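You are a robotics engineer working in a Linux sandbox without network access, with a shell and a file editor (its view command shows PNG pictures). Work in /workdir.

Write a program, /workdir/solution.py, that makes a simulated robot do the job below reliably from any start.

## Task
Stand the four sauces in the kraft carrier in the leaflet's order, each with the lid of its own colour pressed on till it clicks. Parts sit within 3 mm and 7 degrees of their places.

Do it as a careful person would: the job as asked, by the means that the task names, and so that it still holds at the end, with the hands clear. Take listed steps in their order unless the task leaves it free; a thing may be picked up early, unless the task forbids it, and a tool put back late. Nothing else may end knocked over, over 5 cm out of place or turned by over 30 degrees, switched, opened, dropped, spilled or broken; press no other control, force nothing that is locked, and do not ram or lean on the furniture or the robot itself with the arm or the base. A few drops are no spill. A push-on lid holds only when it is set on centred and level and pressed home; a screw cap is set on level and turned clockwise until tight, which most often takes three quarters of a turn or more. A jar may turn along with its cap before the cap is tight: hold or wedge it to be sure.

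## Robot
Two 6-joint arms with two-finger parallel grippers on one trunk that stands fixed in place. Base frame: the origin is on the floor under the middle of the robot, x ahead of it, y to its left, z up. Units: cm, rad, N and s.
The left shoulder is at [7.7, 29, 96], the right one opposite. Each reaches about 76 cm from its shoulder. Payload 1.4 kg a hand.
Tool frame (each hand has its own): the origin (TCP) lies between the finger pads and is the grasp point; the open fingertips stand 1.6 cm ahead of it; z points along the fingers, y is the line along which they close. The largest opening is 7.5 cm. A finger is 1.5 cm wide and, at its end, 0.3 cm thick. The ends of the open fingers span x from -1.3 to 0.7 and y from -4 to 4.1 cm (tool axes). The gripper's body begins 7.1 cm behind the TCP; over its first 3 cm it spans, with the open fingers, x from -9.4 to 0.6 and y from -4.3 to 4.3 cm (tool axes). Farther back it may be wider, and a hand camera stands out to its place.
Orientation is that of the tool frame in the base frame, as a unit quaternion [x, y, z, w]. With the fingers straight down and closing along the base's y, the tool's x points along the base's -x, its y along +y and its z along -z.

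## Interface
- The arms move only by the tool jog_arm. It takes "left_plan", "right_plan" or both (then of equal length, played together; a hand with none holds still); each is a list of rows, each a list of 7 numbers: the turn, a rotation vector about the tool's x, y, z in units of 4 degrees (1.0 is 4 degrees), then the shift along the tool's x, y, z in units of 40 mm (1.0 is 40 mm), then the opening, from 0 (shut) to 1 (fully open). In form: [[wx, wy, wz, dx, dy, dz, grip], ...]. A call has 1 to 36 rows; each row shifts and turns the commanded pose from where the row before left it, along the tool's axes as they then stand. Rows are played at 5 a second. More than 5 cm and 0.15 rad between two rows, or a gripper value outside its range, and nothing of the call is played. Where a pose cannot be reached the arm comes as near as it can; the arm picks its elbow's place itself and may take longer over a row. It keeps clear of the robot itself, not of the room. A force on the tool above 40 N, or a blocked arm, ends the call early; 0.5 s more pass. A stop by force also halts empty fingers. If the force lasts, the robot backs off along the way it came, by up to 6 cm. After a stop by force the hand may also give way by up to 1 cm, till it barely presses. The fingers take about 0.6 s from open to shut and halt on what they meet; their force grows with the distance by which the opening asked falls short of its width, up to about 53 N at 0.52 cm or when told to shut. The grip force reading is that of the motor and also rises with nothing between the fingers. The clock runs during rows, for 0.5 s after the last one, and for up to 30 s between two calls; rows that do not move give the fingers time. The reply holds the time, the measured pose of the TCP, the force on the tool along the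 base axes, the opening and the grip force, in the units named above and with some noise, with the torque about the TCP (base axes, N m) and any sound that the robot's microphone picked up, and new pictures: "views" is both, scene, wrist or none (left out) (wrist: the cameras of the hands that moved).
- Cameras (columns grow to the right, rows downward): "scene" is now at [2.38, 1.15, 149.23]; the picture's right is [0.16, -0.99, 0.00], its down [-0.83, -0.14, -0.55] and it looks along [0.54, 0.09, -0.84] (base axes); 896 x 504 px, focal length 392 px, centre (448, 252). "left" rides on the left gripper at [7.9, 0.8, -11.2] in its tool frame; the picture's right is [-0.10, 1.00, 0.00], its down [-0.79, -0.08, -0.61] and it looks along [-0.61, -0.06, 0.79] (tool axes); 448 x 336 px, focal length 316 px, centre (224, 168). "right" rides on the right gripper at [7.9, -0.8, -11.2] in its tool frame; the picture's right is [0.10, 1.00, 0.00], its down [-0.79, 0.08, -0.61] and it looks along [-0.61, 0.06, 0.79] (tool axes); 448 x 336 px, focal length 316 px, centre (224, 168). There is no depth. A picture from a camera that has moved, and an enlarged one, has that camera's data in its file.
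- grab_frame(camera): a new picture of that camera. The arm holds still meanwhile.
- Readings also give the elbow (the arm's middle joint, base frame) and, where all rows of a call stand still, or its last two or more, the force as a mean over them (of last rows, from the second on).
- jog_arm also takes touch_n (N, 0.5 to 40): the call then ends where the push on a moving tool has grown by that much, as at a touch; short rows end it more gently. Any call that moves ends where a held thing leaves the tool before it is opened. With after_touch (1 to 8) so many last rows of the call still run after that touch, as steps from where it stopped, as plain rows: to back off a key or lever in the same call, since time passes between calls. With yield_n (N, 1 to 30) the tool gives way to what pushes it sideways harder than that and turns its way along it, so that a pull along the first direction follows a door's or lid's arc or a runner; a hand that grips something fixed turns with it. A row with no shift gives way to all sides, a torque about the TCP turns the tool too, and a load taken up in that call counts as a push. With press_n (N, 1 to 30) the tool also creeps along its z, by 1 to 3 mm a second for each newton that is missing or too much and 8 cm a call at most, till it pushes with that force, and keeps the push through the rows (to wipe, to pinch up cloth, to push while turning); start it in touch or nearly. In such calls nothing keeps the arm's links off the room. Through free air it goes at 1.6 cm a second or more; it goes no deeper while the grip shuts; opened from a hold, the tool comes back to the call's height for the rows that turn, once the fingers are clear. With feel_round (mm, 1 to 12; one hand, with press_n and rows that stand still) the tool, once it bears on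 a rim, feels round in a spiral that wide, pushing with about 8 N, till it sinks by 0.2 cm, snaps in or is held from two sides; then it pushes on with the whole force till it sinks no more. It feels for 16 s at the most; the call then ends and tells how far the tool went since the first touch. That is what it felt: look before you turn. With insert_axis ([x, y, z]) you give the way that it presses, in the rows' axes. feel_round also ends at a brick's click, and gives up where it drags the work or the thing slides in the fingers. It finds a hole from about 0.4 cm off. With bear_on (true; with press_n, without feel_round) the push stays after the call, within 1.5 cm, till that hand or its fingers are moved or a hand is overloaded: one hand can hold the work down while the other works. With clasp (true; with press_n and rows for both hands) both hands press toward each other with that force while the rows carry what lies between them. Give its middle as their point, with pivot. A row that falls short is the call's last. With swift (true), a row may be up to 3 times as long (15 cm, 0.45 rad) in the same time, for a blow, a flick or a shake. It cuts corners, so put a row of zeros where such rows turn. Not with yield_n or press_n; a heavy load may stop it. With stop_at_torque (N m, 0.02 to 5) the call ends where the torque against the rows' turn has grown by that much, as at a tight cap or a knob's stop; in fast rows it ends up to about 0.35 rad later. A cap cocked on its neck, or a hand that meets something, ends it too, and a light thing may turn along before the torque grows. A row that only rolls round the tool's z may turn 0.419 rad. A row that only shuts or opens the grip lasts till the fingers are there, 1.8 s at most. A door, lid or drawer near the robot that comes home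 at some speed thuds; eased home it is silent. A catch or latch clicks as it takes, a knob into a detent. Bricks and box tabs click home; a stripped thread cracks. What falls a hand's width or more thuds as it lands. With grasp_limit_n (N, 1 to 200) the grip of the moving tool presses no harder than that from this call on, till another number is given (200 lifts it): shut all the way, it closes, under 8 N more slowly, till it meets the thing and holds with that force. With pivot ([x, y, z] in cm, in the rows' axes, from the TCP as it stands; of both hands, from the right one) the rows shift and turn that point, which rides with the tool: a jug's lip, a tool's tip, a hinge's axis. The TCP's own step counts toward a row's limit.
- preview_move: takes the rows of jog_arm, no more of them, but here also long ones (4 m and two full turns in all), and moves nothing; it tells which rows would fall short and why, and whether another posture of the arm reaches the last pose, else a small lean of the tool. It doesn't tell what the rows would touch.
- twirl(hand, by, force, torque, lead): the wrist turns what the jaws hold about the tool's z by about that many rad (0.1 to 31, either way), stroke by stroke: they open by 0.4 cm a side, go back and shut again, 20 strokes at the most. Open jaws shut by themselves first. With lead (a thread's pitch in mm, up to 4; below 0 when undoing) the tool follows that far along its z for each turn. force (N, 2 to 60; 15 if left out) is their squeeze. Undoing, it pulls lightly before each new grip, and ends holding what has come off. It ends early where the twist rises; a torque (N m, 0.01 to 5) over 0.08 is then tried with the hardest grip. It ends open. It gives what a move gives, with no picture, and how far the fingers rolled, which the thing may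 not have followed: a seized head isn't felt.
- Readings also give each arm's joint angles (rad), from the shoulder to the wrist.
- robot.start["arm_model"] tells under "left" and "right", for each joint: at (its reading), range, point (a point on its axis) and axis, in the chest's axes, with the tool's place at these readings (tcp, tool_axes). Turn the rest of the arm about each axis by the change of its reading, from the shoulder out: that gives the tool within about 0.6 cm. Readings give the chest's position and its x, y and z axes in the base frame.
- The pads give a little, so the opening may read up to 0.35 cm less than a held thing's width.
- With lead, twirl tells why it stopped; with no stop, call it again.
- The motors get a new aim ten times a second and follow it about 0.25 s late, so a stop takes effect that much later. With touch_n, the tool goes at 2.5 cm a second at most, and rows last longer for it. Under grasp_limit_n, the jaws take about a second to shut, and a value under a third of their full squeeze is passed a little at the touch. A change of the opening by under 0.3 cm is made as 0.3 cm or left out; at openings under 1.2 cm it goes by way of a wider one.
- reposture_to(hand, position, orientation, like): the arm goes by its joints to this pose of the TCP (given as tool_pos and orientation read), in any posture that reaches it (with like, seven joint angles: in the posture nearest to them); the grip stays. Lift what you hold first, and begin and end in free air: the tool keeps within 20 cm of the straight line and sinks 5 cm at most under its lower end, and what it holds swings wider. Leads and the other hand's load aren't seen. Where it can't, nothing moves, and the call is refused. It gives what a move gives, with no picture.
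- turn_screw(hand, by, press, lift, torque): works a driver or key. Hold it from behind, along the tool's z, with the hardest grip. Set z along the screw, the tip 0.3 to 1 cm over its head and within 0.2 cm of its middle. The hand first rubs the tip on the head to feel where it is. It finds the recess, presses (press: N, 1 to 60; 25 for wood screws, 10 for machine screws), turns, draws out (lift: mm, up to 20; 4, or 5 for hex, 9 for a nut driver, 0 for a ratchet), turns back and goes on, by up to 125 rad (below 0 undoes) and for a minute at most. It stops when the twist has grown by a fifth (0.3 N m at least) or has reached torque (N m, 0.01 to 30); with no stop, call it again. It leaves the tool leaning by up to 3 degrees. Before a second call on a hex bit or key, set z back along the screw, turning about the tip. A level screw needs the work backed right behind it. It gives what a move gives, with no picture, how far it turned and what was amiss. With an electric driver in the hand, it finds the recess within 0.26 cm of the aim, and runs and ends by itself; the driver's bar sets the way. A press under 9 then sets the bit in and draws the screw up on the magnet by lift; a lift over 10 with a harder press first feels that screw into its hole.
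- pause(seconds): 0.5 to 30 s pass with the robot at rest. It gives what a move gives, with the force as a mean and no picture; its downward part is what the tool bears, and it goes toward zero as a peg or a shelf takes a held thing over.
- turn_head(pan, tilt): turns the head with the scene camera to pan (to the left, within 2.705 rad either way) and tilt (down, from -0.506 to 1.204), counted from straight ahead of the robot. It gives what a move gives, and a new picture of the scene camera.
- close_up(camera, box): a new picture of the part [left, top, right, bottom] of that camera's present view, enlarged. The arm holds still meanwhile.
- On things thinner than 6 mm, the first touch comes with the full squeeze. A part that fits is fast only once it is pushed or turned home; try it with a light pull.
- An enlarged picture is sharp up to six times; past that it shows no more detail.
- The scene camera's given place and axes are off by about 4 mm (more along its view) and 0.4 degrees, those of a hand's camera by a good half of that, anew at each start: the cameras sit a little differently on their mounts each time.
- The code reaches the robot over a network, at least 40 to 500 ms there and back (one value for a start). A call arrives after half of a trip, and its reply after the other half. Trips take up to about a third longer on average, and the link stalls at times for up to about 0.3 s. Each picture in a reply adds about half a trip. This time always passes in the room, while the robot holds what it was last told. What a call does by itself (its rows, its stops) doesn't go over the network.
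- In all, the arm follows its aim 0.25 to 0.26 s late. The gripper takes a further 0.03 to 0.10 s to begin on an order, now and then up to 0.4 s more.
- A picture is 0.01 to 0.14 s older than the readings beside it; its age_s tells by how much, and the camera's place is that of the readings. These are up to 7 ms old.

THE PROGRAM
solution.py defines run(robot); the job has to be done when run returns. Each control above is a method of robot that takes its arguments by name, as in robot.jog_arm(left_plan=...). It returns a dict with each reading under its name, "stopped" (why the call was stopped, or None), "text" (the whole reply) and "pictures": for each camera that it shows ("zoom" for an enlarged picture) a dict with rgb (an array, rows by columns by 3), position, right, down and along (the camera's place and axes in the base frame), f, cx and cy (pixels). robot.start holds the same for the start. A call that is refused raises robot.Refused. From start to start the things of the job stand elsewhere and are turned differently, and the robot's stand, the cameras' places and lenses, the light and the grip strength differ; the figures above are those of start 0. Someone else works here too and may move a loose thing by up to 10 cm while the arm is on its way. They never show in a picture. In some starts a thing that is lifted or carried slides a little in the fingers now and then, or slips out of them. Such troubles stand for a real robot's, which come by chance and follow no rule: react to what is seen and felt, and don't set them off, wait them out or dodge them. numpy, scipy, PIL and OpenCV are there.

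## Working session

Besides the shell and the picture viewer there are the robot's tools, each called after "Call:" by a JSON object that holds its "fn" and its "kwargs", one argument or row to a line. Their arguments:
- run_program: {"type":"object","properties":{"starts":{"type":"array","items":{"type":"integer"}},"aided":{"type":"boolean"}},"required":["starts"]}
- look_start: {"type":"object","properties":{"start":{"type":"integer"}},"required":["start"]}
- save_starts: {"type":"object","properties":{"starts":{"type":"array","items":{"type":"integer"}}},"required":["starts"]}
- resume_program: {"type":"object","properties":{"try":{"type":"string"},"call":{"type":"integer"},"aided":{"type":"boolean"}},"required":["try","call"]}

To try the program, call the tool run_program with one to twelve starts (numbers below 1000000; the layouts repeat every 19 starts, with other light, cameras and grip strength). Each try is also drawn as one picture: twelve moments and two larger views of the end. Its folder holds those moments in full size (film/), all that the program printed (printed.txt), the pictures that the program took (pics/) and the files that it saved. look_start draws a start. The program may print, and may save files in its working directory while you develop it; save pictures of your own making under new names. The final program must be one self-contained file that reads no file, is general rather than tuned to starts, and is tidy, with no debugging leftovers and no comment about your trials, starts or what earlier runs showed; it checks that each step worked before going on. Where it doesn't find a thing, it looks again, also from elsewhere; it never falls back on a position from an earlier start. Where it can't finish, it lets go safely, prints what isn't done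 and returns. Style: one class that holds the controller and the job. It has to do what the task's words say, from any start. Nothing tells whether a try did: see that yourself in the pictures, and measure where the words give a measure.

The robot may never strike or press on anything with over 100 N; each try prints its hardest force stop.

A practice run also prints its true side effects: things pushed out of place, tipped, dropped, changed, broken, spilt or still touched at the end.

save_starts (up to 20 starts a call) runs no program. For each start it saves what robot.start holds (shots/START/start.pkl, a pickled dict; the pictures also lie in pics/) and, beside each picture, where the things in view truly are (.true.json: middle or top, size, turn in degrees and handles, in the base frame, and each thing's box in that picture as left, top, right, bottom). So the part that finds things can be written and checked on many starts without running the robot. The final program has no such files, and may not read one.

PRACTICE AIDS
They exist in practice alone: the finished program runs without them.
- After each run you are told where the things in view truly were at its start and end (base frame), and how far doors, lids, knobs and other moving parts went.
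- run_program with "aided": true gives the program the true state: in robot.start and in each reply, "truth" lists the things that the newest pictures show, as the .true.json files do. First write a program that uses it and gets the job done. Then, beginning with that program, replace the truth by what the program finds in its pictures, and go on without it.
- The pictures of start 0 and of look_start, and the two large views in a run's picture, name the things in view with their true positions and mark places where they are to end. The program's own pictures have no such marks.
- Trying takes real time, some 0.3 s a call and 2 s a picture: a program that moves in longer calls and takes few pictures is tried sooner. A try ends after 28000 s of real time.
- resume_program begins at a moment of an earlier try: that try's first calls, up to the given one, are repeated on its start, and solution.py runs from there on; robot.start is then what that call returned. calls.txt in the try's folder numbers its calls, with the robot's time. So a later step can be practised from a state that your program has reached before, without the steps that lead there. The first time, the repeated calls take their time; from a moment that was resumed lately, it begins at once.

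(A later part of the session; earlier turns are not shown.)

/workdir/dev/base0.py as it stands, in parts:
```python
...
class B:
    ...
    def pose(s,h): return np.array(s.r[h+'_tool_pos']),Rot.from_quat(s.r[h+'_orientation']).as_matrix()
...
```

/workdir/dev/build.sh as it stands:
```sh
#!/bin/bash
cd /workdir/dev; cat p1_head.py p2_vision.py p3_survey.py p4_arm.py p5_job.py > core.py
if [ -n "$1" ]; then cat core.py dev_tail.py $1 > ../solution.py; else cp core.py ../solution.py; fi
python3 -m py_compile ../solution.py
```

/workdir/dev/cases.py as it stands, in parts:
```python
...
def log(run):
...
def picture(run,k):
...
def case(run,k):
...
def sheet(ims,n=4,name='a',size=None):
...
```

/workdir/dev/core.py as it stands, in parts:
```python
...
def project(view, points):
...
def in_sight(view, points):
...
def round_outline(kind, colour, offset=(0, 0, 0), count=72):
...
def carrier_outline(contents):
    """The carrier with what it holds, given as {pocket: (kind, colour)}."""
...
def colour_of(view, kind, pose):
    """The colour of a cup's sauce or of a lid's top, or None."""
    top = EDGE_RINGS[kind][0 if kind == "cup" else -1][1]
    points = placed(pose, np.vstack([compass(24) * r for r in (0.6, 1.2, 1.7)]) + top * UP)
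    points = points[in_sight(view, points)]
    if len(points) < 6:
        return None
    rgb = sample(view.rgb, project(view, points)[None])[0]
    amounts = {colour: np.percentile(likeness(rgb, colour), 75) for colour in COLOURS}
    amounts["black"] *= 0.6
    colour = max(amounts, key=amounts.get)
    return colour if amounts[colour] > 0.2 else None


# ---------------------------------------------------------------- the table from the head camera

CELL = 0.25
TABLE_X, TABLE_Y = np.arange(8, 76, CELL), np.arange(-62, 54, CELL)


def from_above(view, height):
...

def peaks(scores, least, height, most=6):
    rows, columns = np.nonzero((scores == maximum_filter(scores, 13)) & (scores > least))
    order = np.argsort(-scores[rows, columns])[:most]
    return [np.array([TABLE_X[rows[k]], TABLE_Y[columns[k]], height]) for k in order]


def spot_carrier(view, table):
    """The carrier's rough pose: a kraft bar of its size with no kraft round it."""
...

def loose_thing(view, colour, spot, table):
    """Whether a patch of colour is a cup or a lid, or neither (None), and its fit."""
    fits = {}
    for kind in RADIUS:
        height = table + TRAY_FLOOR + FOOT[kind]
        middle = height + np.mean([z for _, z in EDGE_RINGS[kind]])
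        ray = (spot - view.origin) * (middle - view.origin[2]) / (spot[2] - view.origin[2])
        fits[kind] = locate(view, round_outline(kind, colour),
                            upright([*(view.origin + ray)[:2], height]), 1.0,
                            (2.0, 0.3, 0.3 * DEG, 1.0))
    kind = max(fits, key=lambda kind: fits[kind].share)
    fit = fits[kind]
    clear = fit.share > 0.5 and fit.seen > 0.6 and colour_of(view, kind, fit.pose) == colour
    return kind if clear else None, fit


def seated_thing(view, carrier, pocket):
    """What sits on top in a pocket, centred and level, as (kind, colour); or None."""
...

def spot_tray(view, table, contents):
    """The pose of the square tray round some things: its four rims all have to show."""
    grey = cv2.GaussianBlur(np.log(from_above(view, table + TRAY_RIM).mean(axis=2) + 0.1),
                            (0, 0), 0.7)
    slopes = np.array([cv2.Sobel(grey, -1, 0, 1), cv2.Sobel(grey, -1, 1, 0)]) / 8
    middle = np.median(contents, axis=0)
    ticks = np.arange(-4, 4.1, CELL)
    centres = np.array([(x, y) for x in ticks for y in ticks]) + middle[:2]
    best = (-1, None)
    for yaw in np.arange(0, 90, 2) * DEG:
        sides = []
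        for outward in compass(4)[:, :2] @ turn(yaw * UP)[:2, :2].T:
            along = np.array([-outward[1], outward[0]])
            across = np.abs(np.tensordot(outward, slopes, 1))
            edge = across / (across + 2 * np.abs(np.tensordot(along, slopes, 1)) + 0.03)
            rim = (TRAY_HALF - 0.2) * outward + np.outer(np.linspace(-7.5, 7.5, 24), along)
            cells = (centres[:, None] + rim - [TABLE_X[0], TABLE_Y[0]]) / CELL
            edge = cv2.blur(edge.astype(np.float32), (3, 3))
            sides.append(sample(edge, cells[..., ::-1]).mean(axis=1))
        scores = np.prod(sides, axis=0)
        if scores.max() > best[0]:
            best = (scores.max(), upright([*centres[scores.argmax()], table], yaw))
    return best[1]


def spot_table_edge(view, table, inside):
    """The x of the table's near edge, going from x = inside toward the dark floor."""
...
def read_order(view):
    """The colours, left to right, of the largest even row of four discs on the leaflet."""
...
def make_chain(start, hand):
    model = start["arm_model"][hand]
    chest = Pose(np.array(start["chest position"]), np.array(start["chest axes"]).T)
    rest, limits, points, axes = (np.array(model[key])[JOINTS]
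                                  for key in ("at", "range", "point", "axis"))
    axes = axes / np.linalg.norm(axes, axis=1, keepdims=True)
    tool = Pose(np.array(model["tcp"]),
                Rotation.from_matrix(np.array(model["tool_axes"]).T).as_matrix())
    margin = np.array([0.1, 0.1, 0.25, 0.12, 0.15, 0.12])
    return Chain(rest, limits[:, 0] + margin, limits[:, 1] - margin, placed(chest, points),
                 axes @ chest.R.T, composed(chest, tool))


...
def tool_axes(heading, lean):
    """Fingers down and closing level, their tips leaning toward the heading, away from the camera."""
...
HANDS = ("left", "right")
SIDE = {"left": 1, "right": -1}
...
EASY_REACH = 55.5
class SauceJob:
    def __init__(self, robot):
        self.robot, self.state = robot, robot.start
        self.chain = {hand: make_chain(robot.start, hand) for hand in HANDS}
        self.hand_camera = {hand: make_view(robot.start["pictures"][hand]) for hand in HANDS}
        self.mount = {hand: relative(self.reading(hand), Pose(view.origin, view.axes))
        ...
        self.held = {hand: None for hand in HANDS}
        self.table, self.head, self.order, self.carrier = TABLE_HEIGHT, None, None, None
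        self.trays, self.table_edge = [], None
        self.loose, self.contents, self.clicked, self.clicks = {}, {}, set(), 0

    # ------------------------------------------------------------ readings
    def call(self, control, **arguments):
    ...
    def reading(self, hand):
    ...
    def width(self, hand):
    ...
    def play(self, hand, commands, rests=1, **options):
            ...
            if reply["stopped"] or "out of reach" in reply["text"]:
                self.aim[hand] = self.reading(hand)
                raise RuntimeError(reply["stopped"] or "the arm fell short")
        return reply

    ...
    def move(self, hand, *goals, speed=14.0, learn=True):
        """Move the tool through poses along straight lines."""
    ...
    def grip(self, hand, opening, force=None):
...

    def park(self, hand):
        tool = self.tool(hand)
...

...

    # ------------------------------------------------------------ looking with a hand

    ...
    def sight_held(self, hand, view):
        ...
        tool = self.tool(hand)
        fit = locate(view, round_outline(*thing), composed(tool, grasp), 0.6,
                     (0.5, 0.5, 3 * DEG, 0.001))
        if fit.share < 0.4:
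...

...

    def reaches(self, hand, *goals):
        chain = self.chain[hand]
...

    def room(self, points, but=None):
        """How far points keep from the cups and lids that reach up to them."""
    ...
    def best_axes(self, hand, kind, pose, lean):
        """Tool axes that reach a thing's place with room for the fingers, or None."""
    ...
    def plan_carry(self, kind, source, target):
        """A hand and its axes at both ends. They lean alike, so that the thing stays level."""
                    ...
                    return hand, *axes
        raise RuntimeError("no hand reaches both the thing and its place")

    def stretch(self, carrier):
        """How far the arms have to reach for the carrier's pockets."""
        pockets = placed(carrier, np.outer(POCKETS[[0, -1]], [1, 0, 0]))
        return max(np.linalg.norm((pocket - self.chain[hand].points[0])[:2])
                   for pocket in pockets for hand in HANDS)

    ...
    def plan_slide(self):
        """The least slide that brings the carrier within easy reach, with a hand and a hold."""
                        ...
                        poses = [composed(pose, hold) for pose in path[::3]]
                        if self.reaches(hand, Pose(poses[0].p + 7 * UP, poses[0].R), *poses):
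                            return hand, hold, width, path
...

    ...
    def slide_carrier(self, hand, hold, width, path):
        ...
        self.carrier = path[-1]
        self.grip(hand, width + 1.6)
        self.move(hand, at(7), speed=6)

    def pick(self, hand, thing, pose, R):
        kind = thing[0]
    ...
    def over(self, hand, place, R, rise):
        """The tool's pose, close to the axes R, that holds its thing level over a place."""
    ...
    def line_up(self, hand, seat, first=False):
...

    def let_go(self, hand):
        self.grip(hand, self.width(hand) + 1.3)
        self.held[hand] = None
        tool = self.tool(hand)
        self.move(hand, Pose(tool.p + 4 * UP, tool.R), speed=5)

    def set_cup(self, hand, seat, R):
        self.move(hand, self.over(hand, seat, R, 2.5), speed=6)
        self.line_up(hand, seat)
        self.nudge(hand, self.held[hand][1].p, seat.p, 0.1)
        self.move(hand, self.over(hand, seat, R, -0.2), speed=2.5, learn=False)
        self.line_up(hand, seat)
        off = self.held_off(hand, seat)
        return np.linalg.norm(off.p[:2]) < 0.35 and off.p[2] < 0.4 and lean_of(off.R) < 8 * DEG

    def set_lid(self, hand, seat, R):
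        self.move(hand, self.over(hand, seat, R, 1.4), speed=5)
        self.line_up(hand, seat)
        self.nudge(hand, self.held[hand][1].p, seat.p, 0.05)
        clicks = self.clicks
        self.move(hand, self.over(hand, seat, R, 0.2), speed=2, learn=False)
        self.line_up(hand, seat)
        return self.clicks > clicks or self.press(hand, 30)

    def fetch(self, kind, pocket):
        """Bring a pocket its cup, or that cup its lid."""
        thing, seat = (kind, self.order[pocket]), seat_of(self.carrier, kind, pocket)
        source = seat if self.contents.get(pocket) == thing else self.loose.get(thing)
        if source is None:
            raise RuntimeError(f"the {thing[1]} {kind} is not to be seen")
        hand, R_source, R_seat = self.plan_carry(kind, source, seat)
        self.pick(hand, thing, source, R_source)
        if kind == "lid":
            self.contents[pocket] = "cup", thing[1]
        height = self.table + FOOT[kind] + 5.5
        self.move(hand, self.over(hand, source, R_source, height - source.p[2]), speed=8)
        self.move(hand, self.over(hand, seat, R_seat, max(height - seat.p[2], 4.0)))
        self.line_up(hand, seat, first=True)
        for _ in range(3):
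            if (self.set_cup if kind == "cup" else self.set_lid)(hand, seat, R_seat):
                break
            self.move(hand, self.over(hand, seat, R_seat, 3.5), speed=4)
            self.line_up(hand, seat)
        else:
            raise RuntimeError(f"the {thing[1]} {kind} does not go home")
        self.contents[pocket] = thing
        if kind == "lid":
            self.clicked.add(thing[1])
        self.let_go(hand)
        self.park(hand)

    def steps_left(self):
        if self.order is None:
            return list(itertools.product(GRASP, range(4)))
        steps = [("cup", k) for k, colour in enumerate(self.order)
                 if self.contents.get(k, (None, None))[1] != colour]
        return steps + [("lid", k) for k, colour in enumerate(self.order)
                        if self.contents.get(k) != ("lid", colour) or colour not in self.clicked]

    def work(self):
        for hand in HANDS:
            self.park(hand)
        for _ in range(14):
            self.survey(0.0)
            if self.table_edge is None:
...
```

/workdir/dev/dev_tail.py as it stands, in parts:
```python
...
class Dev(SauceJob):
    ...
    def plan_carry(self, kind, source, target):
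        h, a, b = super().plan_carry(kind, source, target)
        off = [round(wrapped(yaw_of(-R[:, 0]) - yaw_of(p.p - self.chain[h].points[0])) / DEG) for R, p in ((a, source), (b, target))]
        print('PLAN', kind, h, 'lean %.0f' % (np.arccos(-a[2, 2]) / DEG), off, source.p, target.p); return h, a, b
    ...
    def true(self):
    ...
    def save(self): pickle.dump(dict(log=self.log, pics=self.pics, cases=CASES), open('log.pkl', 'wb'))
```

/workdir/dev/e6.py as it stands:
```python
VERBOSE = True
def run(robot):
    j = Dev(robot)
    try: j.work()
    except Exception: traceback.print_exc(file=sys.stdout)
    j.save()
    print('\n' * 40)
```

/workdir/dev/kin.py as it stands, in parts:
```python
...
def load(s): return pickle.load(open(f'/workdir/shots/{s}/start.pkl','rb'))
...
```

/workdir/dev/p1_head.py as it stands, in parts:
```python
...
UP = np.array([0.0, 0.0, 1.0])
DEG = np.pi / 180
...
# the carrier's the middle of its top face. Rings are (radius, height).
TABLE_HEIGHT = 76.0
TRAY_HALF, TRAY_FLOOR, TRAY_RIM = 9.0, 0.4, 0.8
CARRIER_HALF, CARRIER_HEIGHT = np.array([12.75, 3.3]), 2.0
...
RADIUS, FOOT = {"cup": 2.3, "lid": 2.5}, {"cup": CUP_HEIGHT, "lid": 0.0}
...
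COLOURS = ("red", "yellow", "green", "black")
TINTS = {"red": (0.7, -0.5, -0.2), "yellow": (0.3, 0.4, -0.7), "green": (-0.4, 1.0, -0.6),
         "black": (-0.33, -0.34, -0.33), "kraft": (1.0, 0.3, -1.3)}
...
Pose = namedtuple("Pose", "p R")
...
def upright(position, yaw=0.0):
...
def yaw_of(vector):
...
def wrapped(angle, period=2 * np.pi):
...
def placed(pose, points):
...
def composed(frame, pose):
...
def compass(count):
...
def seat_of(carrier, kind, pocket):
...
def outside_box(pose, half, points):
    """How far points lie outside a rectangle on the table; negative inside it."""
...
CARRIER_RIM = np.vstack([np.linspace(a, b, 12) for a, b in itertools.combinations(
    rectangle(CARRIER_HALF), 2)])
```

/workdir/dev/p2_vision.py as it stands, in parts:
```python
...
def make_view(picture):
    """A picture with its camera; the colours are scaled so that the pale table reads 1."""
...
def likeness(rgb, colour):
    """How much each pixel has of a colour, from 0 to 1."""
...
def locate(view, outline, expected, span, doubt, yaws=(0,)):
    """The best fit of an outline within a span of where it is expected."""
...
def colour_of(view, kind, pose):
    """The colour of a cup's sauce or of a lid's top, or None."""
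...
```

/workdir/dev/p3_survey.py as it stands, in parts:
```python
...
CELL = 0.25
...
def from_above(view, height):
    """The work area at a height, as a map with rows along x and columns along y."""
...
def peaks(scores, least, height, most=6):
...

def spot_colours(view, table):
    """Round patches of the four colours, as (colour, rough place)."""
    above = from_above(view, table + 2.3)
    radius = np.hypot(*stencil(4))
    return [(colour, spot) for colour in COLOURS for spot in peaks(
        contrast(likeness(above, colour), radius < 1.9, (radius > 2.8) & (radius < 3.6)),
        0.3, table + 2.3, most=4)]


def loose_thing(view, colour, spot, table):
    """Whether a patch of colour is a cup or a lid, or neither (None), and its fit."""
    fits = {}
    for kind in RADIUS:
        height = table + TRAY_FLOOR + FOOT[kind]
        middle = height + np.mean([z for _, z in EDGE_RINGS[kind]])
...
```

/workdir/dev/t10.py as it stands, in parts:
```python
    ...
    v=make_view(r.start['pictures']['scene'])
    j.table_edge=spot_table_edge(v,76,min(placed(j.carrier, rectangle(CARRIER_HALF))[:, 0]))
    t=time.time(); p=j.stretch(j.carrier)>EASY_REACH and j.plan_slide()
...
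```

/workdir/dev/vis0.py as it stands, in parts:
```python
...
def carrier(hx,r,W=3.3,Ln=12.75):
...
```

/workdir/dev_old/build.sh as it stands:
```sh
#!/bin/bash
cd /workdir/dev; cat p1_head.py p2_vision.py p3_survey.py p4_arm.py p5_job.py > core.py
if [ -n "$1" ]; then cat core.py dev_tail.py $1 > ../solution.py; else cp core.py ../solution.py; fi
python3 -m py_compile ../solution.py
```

```bash
cd /workdir/dev; python3 - <<'E'
from cases import *
ims=[]
for run in ('009_start7','009_start1'):
  L=log(run); seen=set()
  for k,c in enumerate(L['cases'][:25]):
    if c['who']!='loose_thing': continue
    c,v,o,p=case(run,k); e=Pose(*c['expected']); f=locate(v,o,e,c['span'],c['doubt'],c['yaws'])
    print(run,k,c['pic'],c['spec'][1:],f.pose.p,'share %.2f -> %.2f'%(c['fit'][1],f.share),colour_of(v,c['spec'][1],f.pose))
    if c['pic'] not in seen and abs(e.p[1]+28)<12: seen.add(c['pic']); ims.append(p['rgb'])
sheet(ims,2,size=(672,378))
E
```

```text
009_start7 1 3 ('cup', 'red') [47.66 19.3  80.68] share 0.71 -> 0.79 red
009_start7 2 3 ('lid', 'red') [49.06 19.85 77.27] share 0.12 -> 0.00 red
009_start7 3 3 ('cup', 'yellow') [41.26 19.12 80.67] share 0.78 -> 0.78 yellow
009_start7 4 3 ('lid', 'yellow') [42.42 19.39 77.27] share 0.12 -> 0.21 yellow
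009_start7 5 3 ('cup', 'green') [52.03 28.96 80.67] share 0.76 -> 0.74 green
009_start7 6 3 ('lid', 'green') [53.91 30.04 77.26] share 0.14 -> 0.07 green
009_start7 7 3 ('cup', 'black') [41.32 27.1  80.68] share 0.81 -> 0.94 black
009_start7 8 3 ('lid', 'black') [42.74 28.1  77.27] share 0.33 -> 0.26 black
009_start7 9 4 ('cup', 'red') [ 51.64 -26.37  80.66] share 0.18 -> 0.24 red
009_start7 10 4 ('lid', 'red') [ 54.15 -27.94  77.27] share 0.86 -> 0.86 red
009_start7 11 4 ('cup', 'yellow') [ 43.71 -33.91  80.69] share 0.22 -> 0.40 yellow
009_start7 12 4 ('lid', 'yellow') [ 45.43 -35.13  77.27] share 0.81 -> 0.69 yellow
009_start7 13 4 ('cup', 'green') [ 50.97 -33.95  80.65] share 0.22 -> 0.26 green
009_start7 14 4 ('lid', 'green') [ 53.4  -35.88  77.27] share 0.90 -> 0.82 green
009_start7 15 5 ('cup', 'green') [72.88 16.9  80.68] share 0.06 -> 0.07 green
009_start7 16 5 ('lid', 'green') [76.54 17.95 77.3 ] share 0.12 -> 0.11 green
009_start7 17 6 ('cup', 'black') [ 34.94 -61.51  80.69] share 0.08 -> 0.11 black
009_start7 18 6 ('lid', 'black') [ 35.98 -61.57  77.24] share 0.14 -> 0.11 black
009_start7 19 6 ('cup', 'black') [ 40.29 -62.    80.69] share 0.14 -> 0.18 black
009_start7 20 6 ('lid', 'black') [ 43.24 -64.64  77.32] share 0.18 -> 0.19 black
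009_start7 21 7 ('cup', 'black') [ 13.78 -60.79  80.67] share 0.11 -> 0.11 black
009_start7 22 7 ('lid', 'black') [ 14.46 -63.11  77.27] share 0.00 -> 0.00 black
009_start1 1 3 ('cup', 'red') [44.91 14.81 79.01] share 0.82 -> 0.85 red
009_start1 2 3 ('lid', 'red') [45.91 15.1  75.6 ] share 0.22 -> 0.21 red
009_start1 3 3 ('cup', 'yellow') [34.41 17.65 79.01] share 0.83 -> 0.65 yellow
009_start1 4 3 ('lid', 'yellow') [35.19 17.93 75.6 ] share 0.14 -> 0.12 yellow
009_start1 5 3 ('cup', 'green') [41.16 21.76 79.01] share 0.85 -> 0.79 green
009_start1 6 3 ('lid', 'green') [42.2  22.29 75.6 ] share 0.08 -> 0.08 green
009_start1 7 4 ('cup', 'red') [ 46.52 -26.22  79.01] share 0.25 -> 0.28 red
009_start1 8 4 ('lid', 'red') [ 47.93 -27.12  75.59] share 0.72 -> 0.88 red
009_start1 9 4 ('cup', 'yellow') [ 38.63 -33.89  79.01] share 0.19 -> 0.35 yellow
009_start1 10 4 ('lid', 'yellow') [ 39.77 -35.03  75.6 ] share 0.72 -> 0.81 yellow
009_start1 11 4 ('cup', 'green') [ 46.15 -33.86  79.01] share 0.18 -> 0.22 green
009_start1 12 4 ('lid', 'green') [ 47.81 -35.17  75.6 ] share 0.65 -> 0.71 green
009_start1 13 5 ('cup', 'red') [74.56  5.47 79.01] share 0.31 -> 0.21 red
009_start1 14 5 ('lid', 'red') [77.12  5.01 75.61] share 0.08 -> 0.11 red
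009_start1 15 5 ('cup', 'yellow') [74.5   1.35 79.01] share 0.22 -> 0.28 yellow
009_start1 16 5 ('lid', 'yellow') [78.03  0.33 75.63] share 0.14 -> 0.11 yellow
009_start1 17 6 ('cup', 'black') [34.36 25.63 79.01] share 0.78 -> 0.96 black
009_start1 18 6 ('lid', 'black') [35.08 26.26 75.6 ] share 0.35 -> 0.36 black
009_start1 19 7 ('cup', 'black') [ 65.01 -60.1   78.99] share 0.19 -> 0.14 black
009_start1 20 7 ('lid', 'black') [ 66.54 -61.5   75.56] share 0.11 -> 0.17 black
009_start1 21 8 ('cup', 'black') [48.11 52.58 79.  ] share 0.24 -> 0.21 black
009_start1 22 8 ('lid', 'black') [50.37 55.44 75.63] share 0.18 -> 0.28 black
009_start1 23 9 ('cup', 'black') [ 66.29 -39.88  79.  ] share 0.12 -> 0.21 black
009_start1 24 9 ('lid', 'black') [ 69.37 -41.99  75.62] share 0.17 -> 0.14 black
```

View /workdir/pics/a.png

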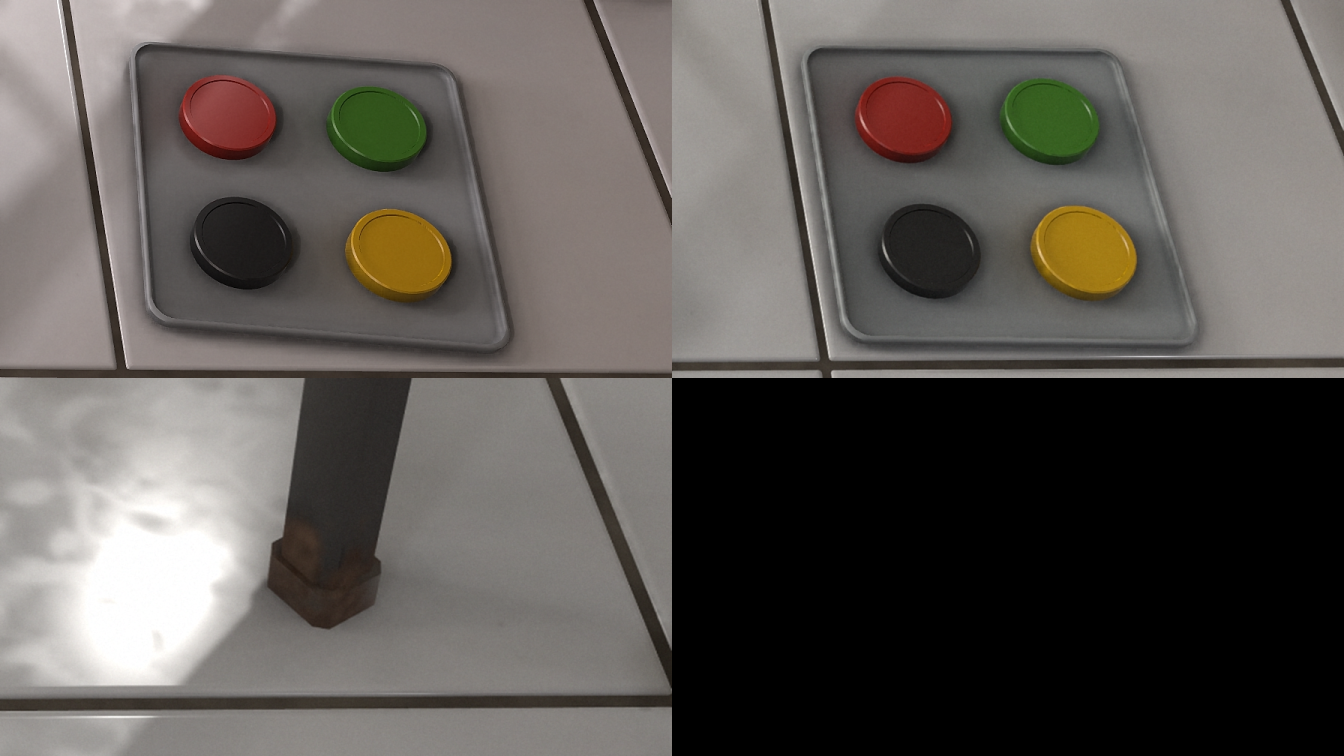

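```bash
cd /workdir/dev; python3 - <<'E'
s=open('p3_survey.py').read()
a=s.index("def spot_colours("); b=s.index("def loose_thing(")
s=s[:a]+'''def spot_colours(view, table):
    """Patches of the four colours that stand out all round, as (colour, rough place)."""
    above, found = from_above(view, table + 2.3), []
    steps = np.round(compass(12)[:, :2] * 3.4 / CELL).astype(int)
    for colour in COLOURS:
        tinted = np.log(above + 0.15) @ np.float32(TINTS[colour])
        inside, soft = (cv2.GaussianBlur(tinted, (0, 0), blur / CELL) for blur in (1.0, 0.3))
        falls = np.sort([inside - np.roll(soft, step, (0, 1)) for step in steps], axis=0)
        scores = falls[1:5].mean(axis=0) * cv2.blur(likeness(above, colour), (11, 11))
        found += [(colour, spot) for spot in peaks(scores, 0.1, table + 2.3, most=4)]
    return found


'''+s[b:]
open('p3_survey.py','w').write(s)
E
./build.sh e6.py; cat > t12.py <<'E'
from cases import *
from kin import load, truth
import json
for s in range(19):
    st=load(s); v=make_view(st['pictures']['scene']); T={t['name']:t for t in json.load(open(f'/workdir/shots/{s}/pics/000_scene.true.json'))['things']}
    sp=spot_colours(v,76); miss=[]; used=set()
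    for n,t in T.items():
        if 'sauce portion' in n or 'sauce lid' in n:
            d=[(np.linalg.norm((p-t['centre'])[:2]),k) for k,(c,p) in enumerate(sp) if c==n.split()[0]]
            b=t['box']
            if not d or min(d)[0]>2.5: miss.append((n.split()[0],n.split()[-1],b[2]-b[0],b[3]-b[1]))
            else: used.add(min(d)[1])
    print(s,'miss',miss,'extra',[(c,int(p[0]),int(p[1])) for k,(c,p) in enumerate(sp) if k not in used])
E
python3 t12.py
```

```text
0 miss [('yellow', 'portion', 9, 14), ('black', 'lid', 25, 21)] extra [('black', 9, -45), ('black', 39, 24), ('black', 10, -60)]
1 miss [('red', 'lid', 15, 12)] extra [('red', 75, 5), ('red', 45, -25), ('yellow', 75, 1), ('green', 75, -2), ('black', 44, -16), ('black', 73, -35)]
2 miss [('black', 'lid', 18, 16)] extra [('green', 69, 21), ('black', 32, -18), ('black', 43, 17), ('black', 42, -5)]Traceback (most recent call last):
  File "/workdir/dev/t12.py", line 10, in <module>
    b=t['box']
      ~^^^^^^^
KeyError: 'box'
```

```bash
cd /workdir/dev; python3 - <<'E'
from cases import *
for run in ('009_start7','009_start1'):
    p=picture(run,0); v=make_view(p); print(p['control'])
    print([(c,int(q[0]),int(q[1])) for c,q in spot_colours(v,76)])
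    above=from_above(v,78.3); steps = np.round(compass(12)[:, :2] * 3.4 / CELL).astype(int)
    tinted = np.log(above + 0.15) @ np.float32(TINTS['black'])
    inside, soft = (cv2.GaussianBlur(tinted, (0, 0), blur / CELL) for blur in (1.0, 0.3))
    falls = np.sort([inside - np.roll(soft, step, (0, 1)) for step in steps], axis=0)
    sc=falls[1:5].mean(axis=0) * cv2.blur(likeness(above, 'black'), (11, 11))
    print([(int(q[0]),int(q[1]),round(float(sc[int((q[0]-8)/CELL),int((q[1]+62)/CELL)]),2)) for q in peaks(sc,0.1,0,20)])
sheet([p['rgb'],np.clip(above[::-1,::-1]*190,0,255).astype(np.uint8)],2)
E
```

```text
turn_head
[('red', 49, 19), ('red', 53, -27), ('yellow', 42, 19), ('yellow', 45, -35), ('green', 53, 29), ('green', 53, -35), ('green', 75, 17), ('black', 42, 27), ('black', 39, 53), ('black', 45, -27), ('black', 71, -61)]
[(42, 27, 0.9), (39, 53, 0.68), (45, -27, 0.58), (71, -61, 0.5), (73, -40, 0.48), (17, -46, 0.41), (8, 31, 0.32), (9, -61, 0.31), (10, 37, 0.3), (60, -61, 0.27), (13, -62, 0.25), (53, -59, 0.22), (23, 23, 0.21), (34, -61, 0.2), (35, -50, 0.19), (17, 46, 0.18), (52, -62, 0.18), (37, -53, 0.17), (13, 39, 0.17), (64, -61, 0.16)]
turn_head
[('red', 46, -26), ('red', 45, 15), ('red', 75, 4), ('red', 75, 20), ('yellow', 38, -34), ('yellow', 34, 17), ('yellow', 75, 1), ('yellow', 75, 17), ('green', 46, -34), ('green', 41, 22), ('green', 75, 14), ('green', 75, -2), ('black', 34, 25), ('black', 38, -26), ('black', 74, -43), ('black', 16, -45)]
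[(34, 25, 0.76), (38, -26, 0.55), (74, -43, 0.5), (16, -45, 0.46), (67, -39, 0.45), (65, -60, 0.42), (33, 49, 0.41), (9, 35, 0.38), (9, -60, 0.37), (12, -61, 0.32), (61, -60, 0.27), (36, 51, 0.25), (48, -58, 0.24), (16, -42, 0.22), (33, -50, 0.21), (40, 52, 0.18), (8, 29, 0.16), (58, -60, 0.15), (16, 44, 0.13), (53, -62, 0.13)]
```

View /workdir/pics/a.png

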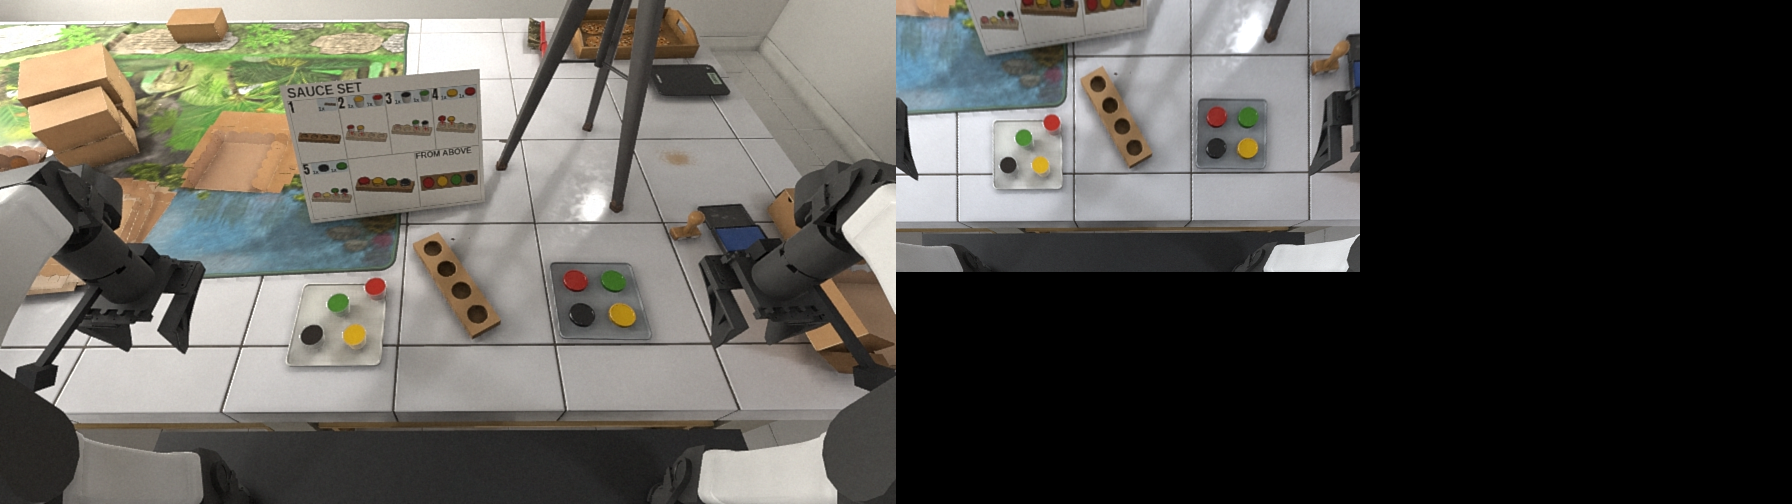

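```bash
cd /workdir/dev; python3 - <<'E'
import re
s=open('p1_head.py').read()
s=s.replace("TABLE_HEIGHT = 76.0","TABLE = 76.0")
open('p1_head.py','w').write(s)

s=open('p3_survey.py').read()
s=s.replace("(view, table, ","(view, ").replace("(view, table)","(view)").replace("spot, table)","spot)").replace("strip = from_above(view)","strip = from_above(view, TABLE)")
s=re.sub(r"\btable \+","TABLE +",s); s=s.replace("scores.argmax()], table]","scores.argmax()], TABLE]")
s=s.replace('''def peaks(scores, least, height, most=6):
    rows, columns = np.nonzero((scores == maximum_filter(scores, 13)) & (scores > least))
    order = np.argsort(-scores[rows, columns])[:most]
    return [np.array([TABLE_X[rows[k]], TABLE_Y[columns[k]], height]) for k in order]''','''def peaks(scores, least, height):
    """The places of a map's peaks, the highest first."""
    rows, columns = np.nonzero((scores == maximum_filter(scores, 13)) & (scores > least))
    order = np.argsort(-scores[rows, columns])
    return [np.array([TABLE_X[rows[k]], TABLE_Y[columns[k]], height]) for k in order]''')
a=s.index("def spot_colours("); b=s.index("def loose_thing(")
s=s[:a]+'''def spot_colour(view, colour):
    """The rough places of patches of a colour that stand out all round, the clearest first."""
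    above = from_above(view, TABLE + 2.3)
    steps = np.round(compass(12)[:, :2] * 3.4 / CELL).astype(int)
    tinted = np.log(above + 0.15) @ np.float32(TINTS[colour])
    inside, soft = (cv2.GaussianBlur(tinted, (0, 0), blur / CELL) for blur in (1.0, 0.3))
    falls = np.sort([inside - np.roll(soft, step, (0, 1)) for step in steps], axis=0)
    scores = falls[1:5].mean(axis=0) * cv2.blur(likeness(above, colour), (11, 11))
    return peaks(scores, 0.08, TABLE + 2.3)


'''+s[b:]
open('p3_survey.py','w').write(s)

s=open('p4_arm.py').read()
s=s.replace("margin = np.array([0.1, 0.1, 0.25, 0.12, 0.15, 0.12])","margin = np.array([0.1, 0.1, 0.45, 0.12, 0.2, 0.2])")
open('p4_arm.py','w').write(s)

s=open('p5_job.py').read()
s=s.replace('''        self.table, self.head, self.order, self.carrier = TABLE_HEIGHT, None, None, None
        self.trays, self.table_edge = [], None
        self.loose, self.contents, self.clicked, self.clicks = {}, {}, set(), 0
''','''        self.aim_lost = set()
        self.head, self.head_error, self.order, self.carrier = None, np.zeros(3), None, None
        self.trays, self.table_edge = [], None
        self.loose, self.contents, self.cups, self.clicked, self.clicks = {}, {}, {}, set(), 0
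''')
s=s.replace("self.table_edge","@@E").replace("self.table","TABLE").replace("@@E","self.table_edge")
s=s.replace('''                self.aim[hand] = self.reading(hand)
                raise''','''                self.aim[hand] = self.reading(hand)
                self.aim_lost.add(hand)
                raise''')
a=s.index("    def park(self"); b=s.index("    # ------------------------------------------------------------ looking with a hand")
s=s[:a]+'''    def rise(self, hand, height, speed=8.0):
        tool = self.tool(hand)
        if tool.p[2] < height:
            self.move(hand, Pose(np.r_[tool.p[:2], height], tool.R), speed=speed, learn=False)

    def renew_aim(self, hand):
        """After a stop the commanded pose is unknown: command the pose that is read."""
        here = self.reading(hand)
        self.call("reposture_to", hand=hand, position=here.p.tolist(),
                  orientation=Rotation.from_matrix(here.R).as_quat().tolist(),
                  like=list(self.state[hand + "_joint angles"]))
        self.aim[hand] = here
        self.aim_lost.discard(hand)

    def park(self, hand):
        self.rise(hand, TABLE + 7)
        self.move(hand, Pose(np.array([24.0, 43 * SIDE[hand], TABLE + 23]), tool_axes(0, 0)),
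                  speed=18)
        self.misreading[hand] = np.zeros(6)

    # ------------------------------------------------------------ looking with the head

    def head_view(self, middle, half):
        """An enlarged view of the head camera on a box of space."""
        corners = middle + np.array(list(itertools.product((-1, 1), repeat=3))) * half
        pixels = project(self.head, corners)
        size = self.head.rgb.shape[1::-1]
        box = np.clip([pixels.min(axis=0), pixels.max(axis=0)], 0, size).astype(int)
        reply = self.call("close_up", camera="scene", box=box.ravel().tolist())
        return make_view(reply["pictures"]["zoom"])._replace(origin=self.head.origin)

    def survey(self, pan):
        """Find the carrier, what it holds and what lies about."""
        self.head = make_view(self.call("turn_head", pan=pan, tilt=0.95)["pictures"]["scene"])
        if self.order is None:
            self.order = read_order(self.head_view([81, 5, TABLE + 13], [9, 27, 13]))
        if self.order is None:
            raise RuntimeError("the leaflet cannot be read")
        self.find_carrier()
        self.find_loose()
        if self.table_edge is None:
            self.find_trays()

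    def find_carrier(self):
        rough = spot_carrier(self.head)
        if rough is None:
            raise RuntimeError("the carrier is not to be seen")
        ahead = yaw_of(self.carrier.R[:, 0]) if self.cups else -np.pi / 2
        rough = upright(rough.p, ahead + wrapped(yaw_of(rough.R[:, 0]) - ahead, np.pi))
        view = self.head_view(rough.p, np.abs(rough.R[:, :2]) @ (CARRIER_HALF + 2) + 2 * UP)
        fit = locate(view, carrier_outline(self.contents), rough, 1.0, (2, 1.5, 0.1 * DEG, 0.2),
                     np.array([-3, 0, 3]) * DEG)
        if fit.share < 0.4:
            raise RuntimeError("the carrier is not to be made out")
        # The carrier stands on the table; that tells how far the camera is off along its view.
        ray = fit.pose.p - view.origin
        error = ray * (rough.p[2] - fit.pose.p[2]) / ray[2]
        self.head, view = (seen._replace(origin=seen.origin + error) for seen in (self.head, view))
        self.carrier = upright(fit.pose.p + error, yaw_of(fit.pose.R[:, 0]))
        found = {k: seated_thing(view, self.carrier, k) for k in range(4)}
        self.contents = {k: thing for k, thing in found.items() if thing}
        self.cups = {k: colour if kind == "cup" else self.cups.get(k, colour)
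                     for k, (kind, colour) in self.contents.items()}

    def find_loose(self):
        self.loose, views = {}, []
        seats = [seat_of(self.carrier, "cup", k).p for k in self.contents]
        for colour in COLOURS:
            missing = {kind for kind in RADIUS if (kind, colour) not in self.contents.values()}
            missing -= {"cup"} if colour in self.cups.values() else set()
            spots = [spot for spot in spot_colour(self.head, colour)
                     if spot[0] > 18 and min(self.distance(hand, spot) for hand in HANDS) < 66
                     and all(np.linalg.norm((spot - seat)[:2]) > 3 for seat in seats)]
            for spot in spots[:6]:
                if not missing:
                    break
                around = spot + 4.5 * compass(8)
                view = next((view for view in views if in_sight(view, around).all()), None)
                if view is None:
                    view = self.head_view(spot, [14, 14, 1])
                    views.append(view)
                kind, fit = loose_thing(view, colour, spot)
                if kind in missing:
                    missing.remove(kind)
                    self.loose[kind, colour] = upright(fit.pose.p)

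    def find_trays(self):
        for kind in RADIUS:
            places = [pose.p for (sort, _), pose in self.loose.items() if sort == kind]
            if len(places) > 1:
                self.trays.append(spot_tray(self.head, places))
        self.table_edge = spot_table_edge(self.head, placed(self.carrier, CARRIER_RIM)[:, 0].min())

'''+s[b:]
s=s.replace("self.head, self.head_error, self.order, self.carrier = None, np.zeros(3), None, None","self.head, self.order, self.carrier = None, None, None")
s=s.replace('''        fit = locate(view, round_outline(*thing), composed(tool, grasp), 0.6,
                     (0.5, 0.5, 3 * DEG, 0.001))''','''        whole = view._replace(free=np.ones_like(view.free))
        fit = locate(whole, round_outline(*thing), composed(tool, grasp), 0.6,
                     (0.5, 0.5, 3 * DEG, 0.001))''')
s=s.replace('''    def reaches(self, hand, *goals):''','''    def distance(self, hand, point):
        return np.linalg.norm((point - self.chain[hand].points[0])[:2])

    def reaches(self, hand, *goals):''')
s=s.replace('''        return max(np.linalg.norm((pocket - self.chain[hand].points[0])[:2])
                   for pocket in pockets for hand in HANDS)''','''        return max(self.distance(hand, pocket) for pocket in pockets for hand in HANDS)''')
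s=s.replace('''                        if self.reaches(hand, Pose(poses[0].p + 7 * UP, poses[0].R), *poses):''','''                        poses += [Pose(pose.p + 7 * UP, pose.R) for pose in poses[::-2]]
                        if self.reaches(hand, *poses):''')
s=s.replace('''        raise RuntimeError("no hand reaches both the thing and its place")
''','''        return None

    def free_places(self, kind):
        """Places where a thing can stand clear of all else, the nearest to both arms first."""
        spots = [np.array([x, y, TABLE]) for x in np.arange(self.table_edge + 6, 52, 2.0)
                 for y in np.arange(-40, 41, 2.0)]
        places = []
        for spot in sorted(spots, key=lambda spot: max(self.distance(hand, spot) for hand in HANDS)):
            rims = np.array([outside_box(tray, TRAY_HALF, spot) for tray in self.trays] + [9])
            if (self.room(spot[None]) > 5 and np.abs(rims).min() > 4
                    and outside_box(self.carrier, CARRIER_HALF, spot) > 7):
                places.append(upright(spot + (FOOT[kind] + TRAY_FLOOR * (rims.min() < 0)) * UP))
        return places
''')
a=s.index("    def let_go(self"); b=s.index("    def set_cup(")
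s=s[:a]+'''    def let_go(self, hand):
        self.grip(hand, self.width(hand) + 1.3)
        self.held[hand] = None
        self.rise(hand, self.tool(hand).p[2] + 4, speed=5)

    def carry(self, hand, place, R, least_rise):
        """Carry the held thing to above a place, just high enough to clear all else."""
        (kind, _), grasp = self.held[hand]
        height = TABLE + FOOT[kind] + 5.5
        self.rise(hand, height - (self.tool(hand).R @ grasp.p)[2])
        self.move(hand, self.over(hand, place, R, max(height - place.p[2], least_rise)))

    def put_down(self, hand):
        """Set the held thing down on a free place."""
        (kind, _), grasp = self.held[hand]
        lean = np.arccos(-grasp.R[2, 2])
        for place in self.free_places(kind):
            R = self.best_axes(hand, kind, place, lean)
            if R is not None:
                self.carry(hand, place, R, 0)
                self.move(hand, self.over(hand, place, R, -0.4), speed=3, learn=False)
                return self.let_go(hand)
        raise RuntimeError("there is no free place")

'''+s[b:]
a=s.index("    def fetch(self")
s=s[:a]+'''    def fetch(self, kind, pocket):
        """Bring a pocket its cup, or that cup its lid."""
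        colour = self.order[pocket]
        thing, seat = (kind, colour), seat_of(self.carrier, kind, pocket)
        home = next((k for k, content in self.contents.items() if content == thing), None)
        source = self.loose.get(thing) if home is None else seat_of(self.carrier, kind, home)
        if source is None:
            raise RuntimeError(f"the {colour} {kind} is not to be seen")
        direct = self.plan_carry(kind, source, seat)
        plan = direct or self.plan_carry(kind, source, source)
        if plan is None:
            raise RuntimeError(f"no hand reaches the {colour} {kind}")
        hand, R_source, R_seat = plan
        self.pick(hand, thing, source, R_source)
        self.loose.pop(thing, None)
        if home is not None:
            self.contents[home] = "cup", self.cups[home]
            if kind == "cup":
                del self.contents[home], self.cups[home]
        if direct:
            self.carry(hand, seat, R_seat, 4.0)
            self.set_home(hand, pocket, seat, R_seat)
        else:
            self.put_down(hand)
        self.park(hand)

    def set_home(self, hand, pocket, seat, R):
        kind, colour = self.held[hand][0]
        view = self.line_up(hand, seat, first=True)
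        if kind == "lid" and colour_of(view, "cup", seat_of(self.carrier, "cup", pocket)) != colour:
            raise RuntimeError(f"the {colour} cup is not where it was")
        for _ in range(3):
            if (self.set_cup if kind == "cup" else self.set_lid)(hand, seat, R):
                self.contents[pocket], self.cups[pocket] = (kind, colour), colour
                self.clicked |= {colour} if kind == "lid" else set()
                return self.let_go(hand)
            self.move(hand, self.over(hand, seat, R, 3.5), speed=4)
            self.line_up(hand, seat)
        raise RuntimeError(f"the {colour} {kind} does not go home")

    # ------------------------------------------------------------ the job as a whole

    def steps_left(self):
        """The leaflet's steps that are still to do: all the cups, then all the lids."""
        order = self.order or [None] * 4
        return ([("cup", k) for k, colour in enumerate(order) if self.cups.get(k, "") != colour]
                + [("lid", k) for k, colour in enumerate(order)
                   if self.contents.get(k) != ("lid", colour) or colour not in self.clicked])

    def clear_hands(self):
        """Put down what is held and take both hands out of the way."""
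        for hand in HANDS:
            if self.held[hand] and self.width(hand) < 2 * RADIUS[self.held[hand][0][0]] - 1:
                self.held[hand] = None
            if not self.held[hand] and self.opening[hand] == 0:
                self.grip(hand, self.width(hand) + 1.3)
            self.rise(hand, TABLE + 9)
            if hand in self.aim_lost:
                self.renew_aim(hand)
            if self.held[hand]:
                self.put_down(hand)
            self.park(hand)

    def work(self):
        troubles, cleared = 0, False
        for _ in range(30):
            try:
                if not cleared:
                    self.clear_hands()
                    cleared = True
                self.survey((0.0, 0.3, -0.3)[troubles % 3])
                steps = self.steps_left()
                if not steps:
                    return
                slide = self.stretch(self.carrier) > EASY_REACH and self.plan_slide()
                if slide:
                    self.slide_carrier(*slide)
                else:
                    self.fetch(*steps[0])
                troubles = 0
            except (RuntimeError, self.robot.Refused) as trouble:
                print("Trouble:", trouble)
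                troubles, cleared = troubles + 1, False
                if troubles > 4:
                    break
        self.clear_hands()
'''
s=s.replace('''        self.move(hand, at(7), speed=6)

''','''        self.park(hand)

''')
s=s.replace('''        self.grip(hand, width + 1.6)
        self.park(hand)''','''        self.grip(hand, width + 1.6)
        self.rise(hand, TABLE + 7, speed=5)
        self.park(hand)''')
open('p5_job.py','w').write(s)

s=open('dev_tail.py').read()
s=s.replace('''        h, a, b = super().plan_carry(kind, source, target)
''','''        r = super().plan_carry(kind, source, target)
        if r is None: print('PLAN none', source.p, target.p); return None
        h, a, b = r
''')
open('dev_tail.py','w').write(s)
E
cat > e6.py <<'E'
VERBOSE = True
def run(robot):
    j = Dev(robot)
    try: j.work()
    except Exception: traceback.print_exc(file=sys.stdout)
    print('LEFT', j.steps_left())
    j.save()
    print((' ' * 99 + '\n') * 40)
E
./build.sh e6.py; grep -n "table" core.py | grep -v '"""' | head -30; python3 -m pyflakes core.py 2>/dev/null; sed -i 's/spot_table_edge(v,76,/spot_table_edge(v,/' t10.py; python3 t10.py
```

```text
319:# ---------------------------------------------------------------- the table from the head camera
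428:def spot_table_edge(view, inside):
573:        self.trays, self.table_edge = [], None
737:        if self.table_edge is None:
751:        # The carrier stands on the table; that tells how far the camera is off along its view.
788:        self.table_edge = spot_table_edge(self.head, placed(self.carrier, CARRIER_RIM)[:, 0].min())
902:        spots = [np.array([x, y, TABLE]) for x in np.arange(self.table_edge + 6, 52, 2.0)
919:        return min(self.room(rim - CARRIER_HEIGHT * UP), rim[:, 0].min() - self.table_edge,
0 edge 20.5 stretch 65.0 1.0s left [-6.2 -0.8  0.6] 2.1 lean 25 [-18.   0.   0.] 0 -> 51.7
1 edge 22.2 stretch 60.0 0.1s right [-0.4  0.   0.8] 6.6 lean 10 [-7.5 -3.   0. ] 0 -> 52.1
2 edge 23.0 stretch 58.2 0.1s left [-0.4  0.   0.8] 6.6 lean 10 [-6.  -1.5  0. ] 0 -> 52.4
3 edge 22.5 stretch 59.2 0.1s right [-0.4  0.   0.8] 6.6 lean 10 [-3.   4.5  0. ] 15 -> 52.1
4 edge 20.5 stretch 60.5 0.1s left [ 0.4 -0.   0.8] 6.6 lean 10 [-6. -6.  0.] 0 -> 52.1
5 edge 26.2 stretch 70.1 0.3s left [-10.4   0.    0.8] 6.6 lean 10 [-19.5   4.5   0. ] -15 -> 52.1
6 edge 27.5 stretch 63.3 0.2s right [ 0.4 -0.   0.8] 6.6 lean 10 [-4.5  0.   0. ] 60 -> 52.8
7 edge 27.2 stretch 67.9 0.4s right [-10.4   0.    0.8] 6.6 lean 10 [-13.5  -4.5   0. ] 60 -> 52.2
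8 edge 21.0 stretch 55.9 0.1s left [ 0.4 -0.   0.8] 6.6 lean 10 [-3.  -1.5  0. ] 0 -> 52.6
9 edge 20.2 stretch 57.0 0.1s left [-0.4  0.   0.8] 6.6 lean 10 [0.  7.5 0. ] 0 -> 51.7
10 edge 25.2 stretch 67.8 0.2s right [-3.5  0.   0.8] 6.6 lean 10 [-13.5   0.    0. ] 45 -> 51.6
11 edge 22.2 stretch 55.5 0.1s left [-0.4  0.   0.8] 6.6 lean 10 [-3.   1.5  0. ] 0 -> 52.2
12 edge 19.2 stretch 64.5 0.1s right [ 0.4 -0.   0.8] 6.6 lean 10 [-12.    4.5   0. ] 0 -> 52.4
13 edge 29.8 stretch 67.8 0.4s left [10.4 -0.   0.8] 6.6 lean 10 [-19.5  -3.    0. ] -60 -> 52.4
14 edge 23.0 stretch 57.6 0.1s left [-0.4  0.   0.8] 6.6 lean 10 [-4.5 -3.   0. ] 0 -> 52.2
15 edge 20.8 stretch 56.7 0.1s left [ 0.4 -0.   0.8] 6.6 lean 10 [-3.  3.  0.] 0 -> 52.5
16 edge 20.2 stretch 62.0 0.3s right [ 6.6 -0.   0.8] 6.6 lean 10 [-12.    1.5   0. ] 0 -> 52.6
17 edge 26.8 stretch 68.5 0.3s right [ 3.5 -0.   0.8] 6.6 lean 10 [-12.   -1.5   0. ] 75 -> 53.6
18 edge 23.2 stretch 60.6 0.1s left [ 0.4 -0.   0.8] 6.6 lean 10 [-9.  -1.5  0. ] 0 -> 52.3
```

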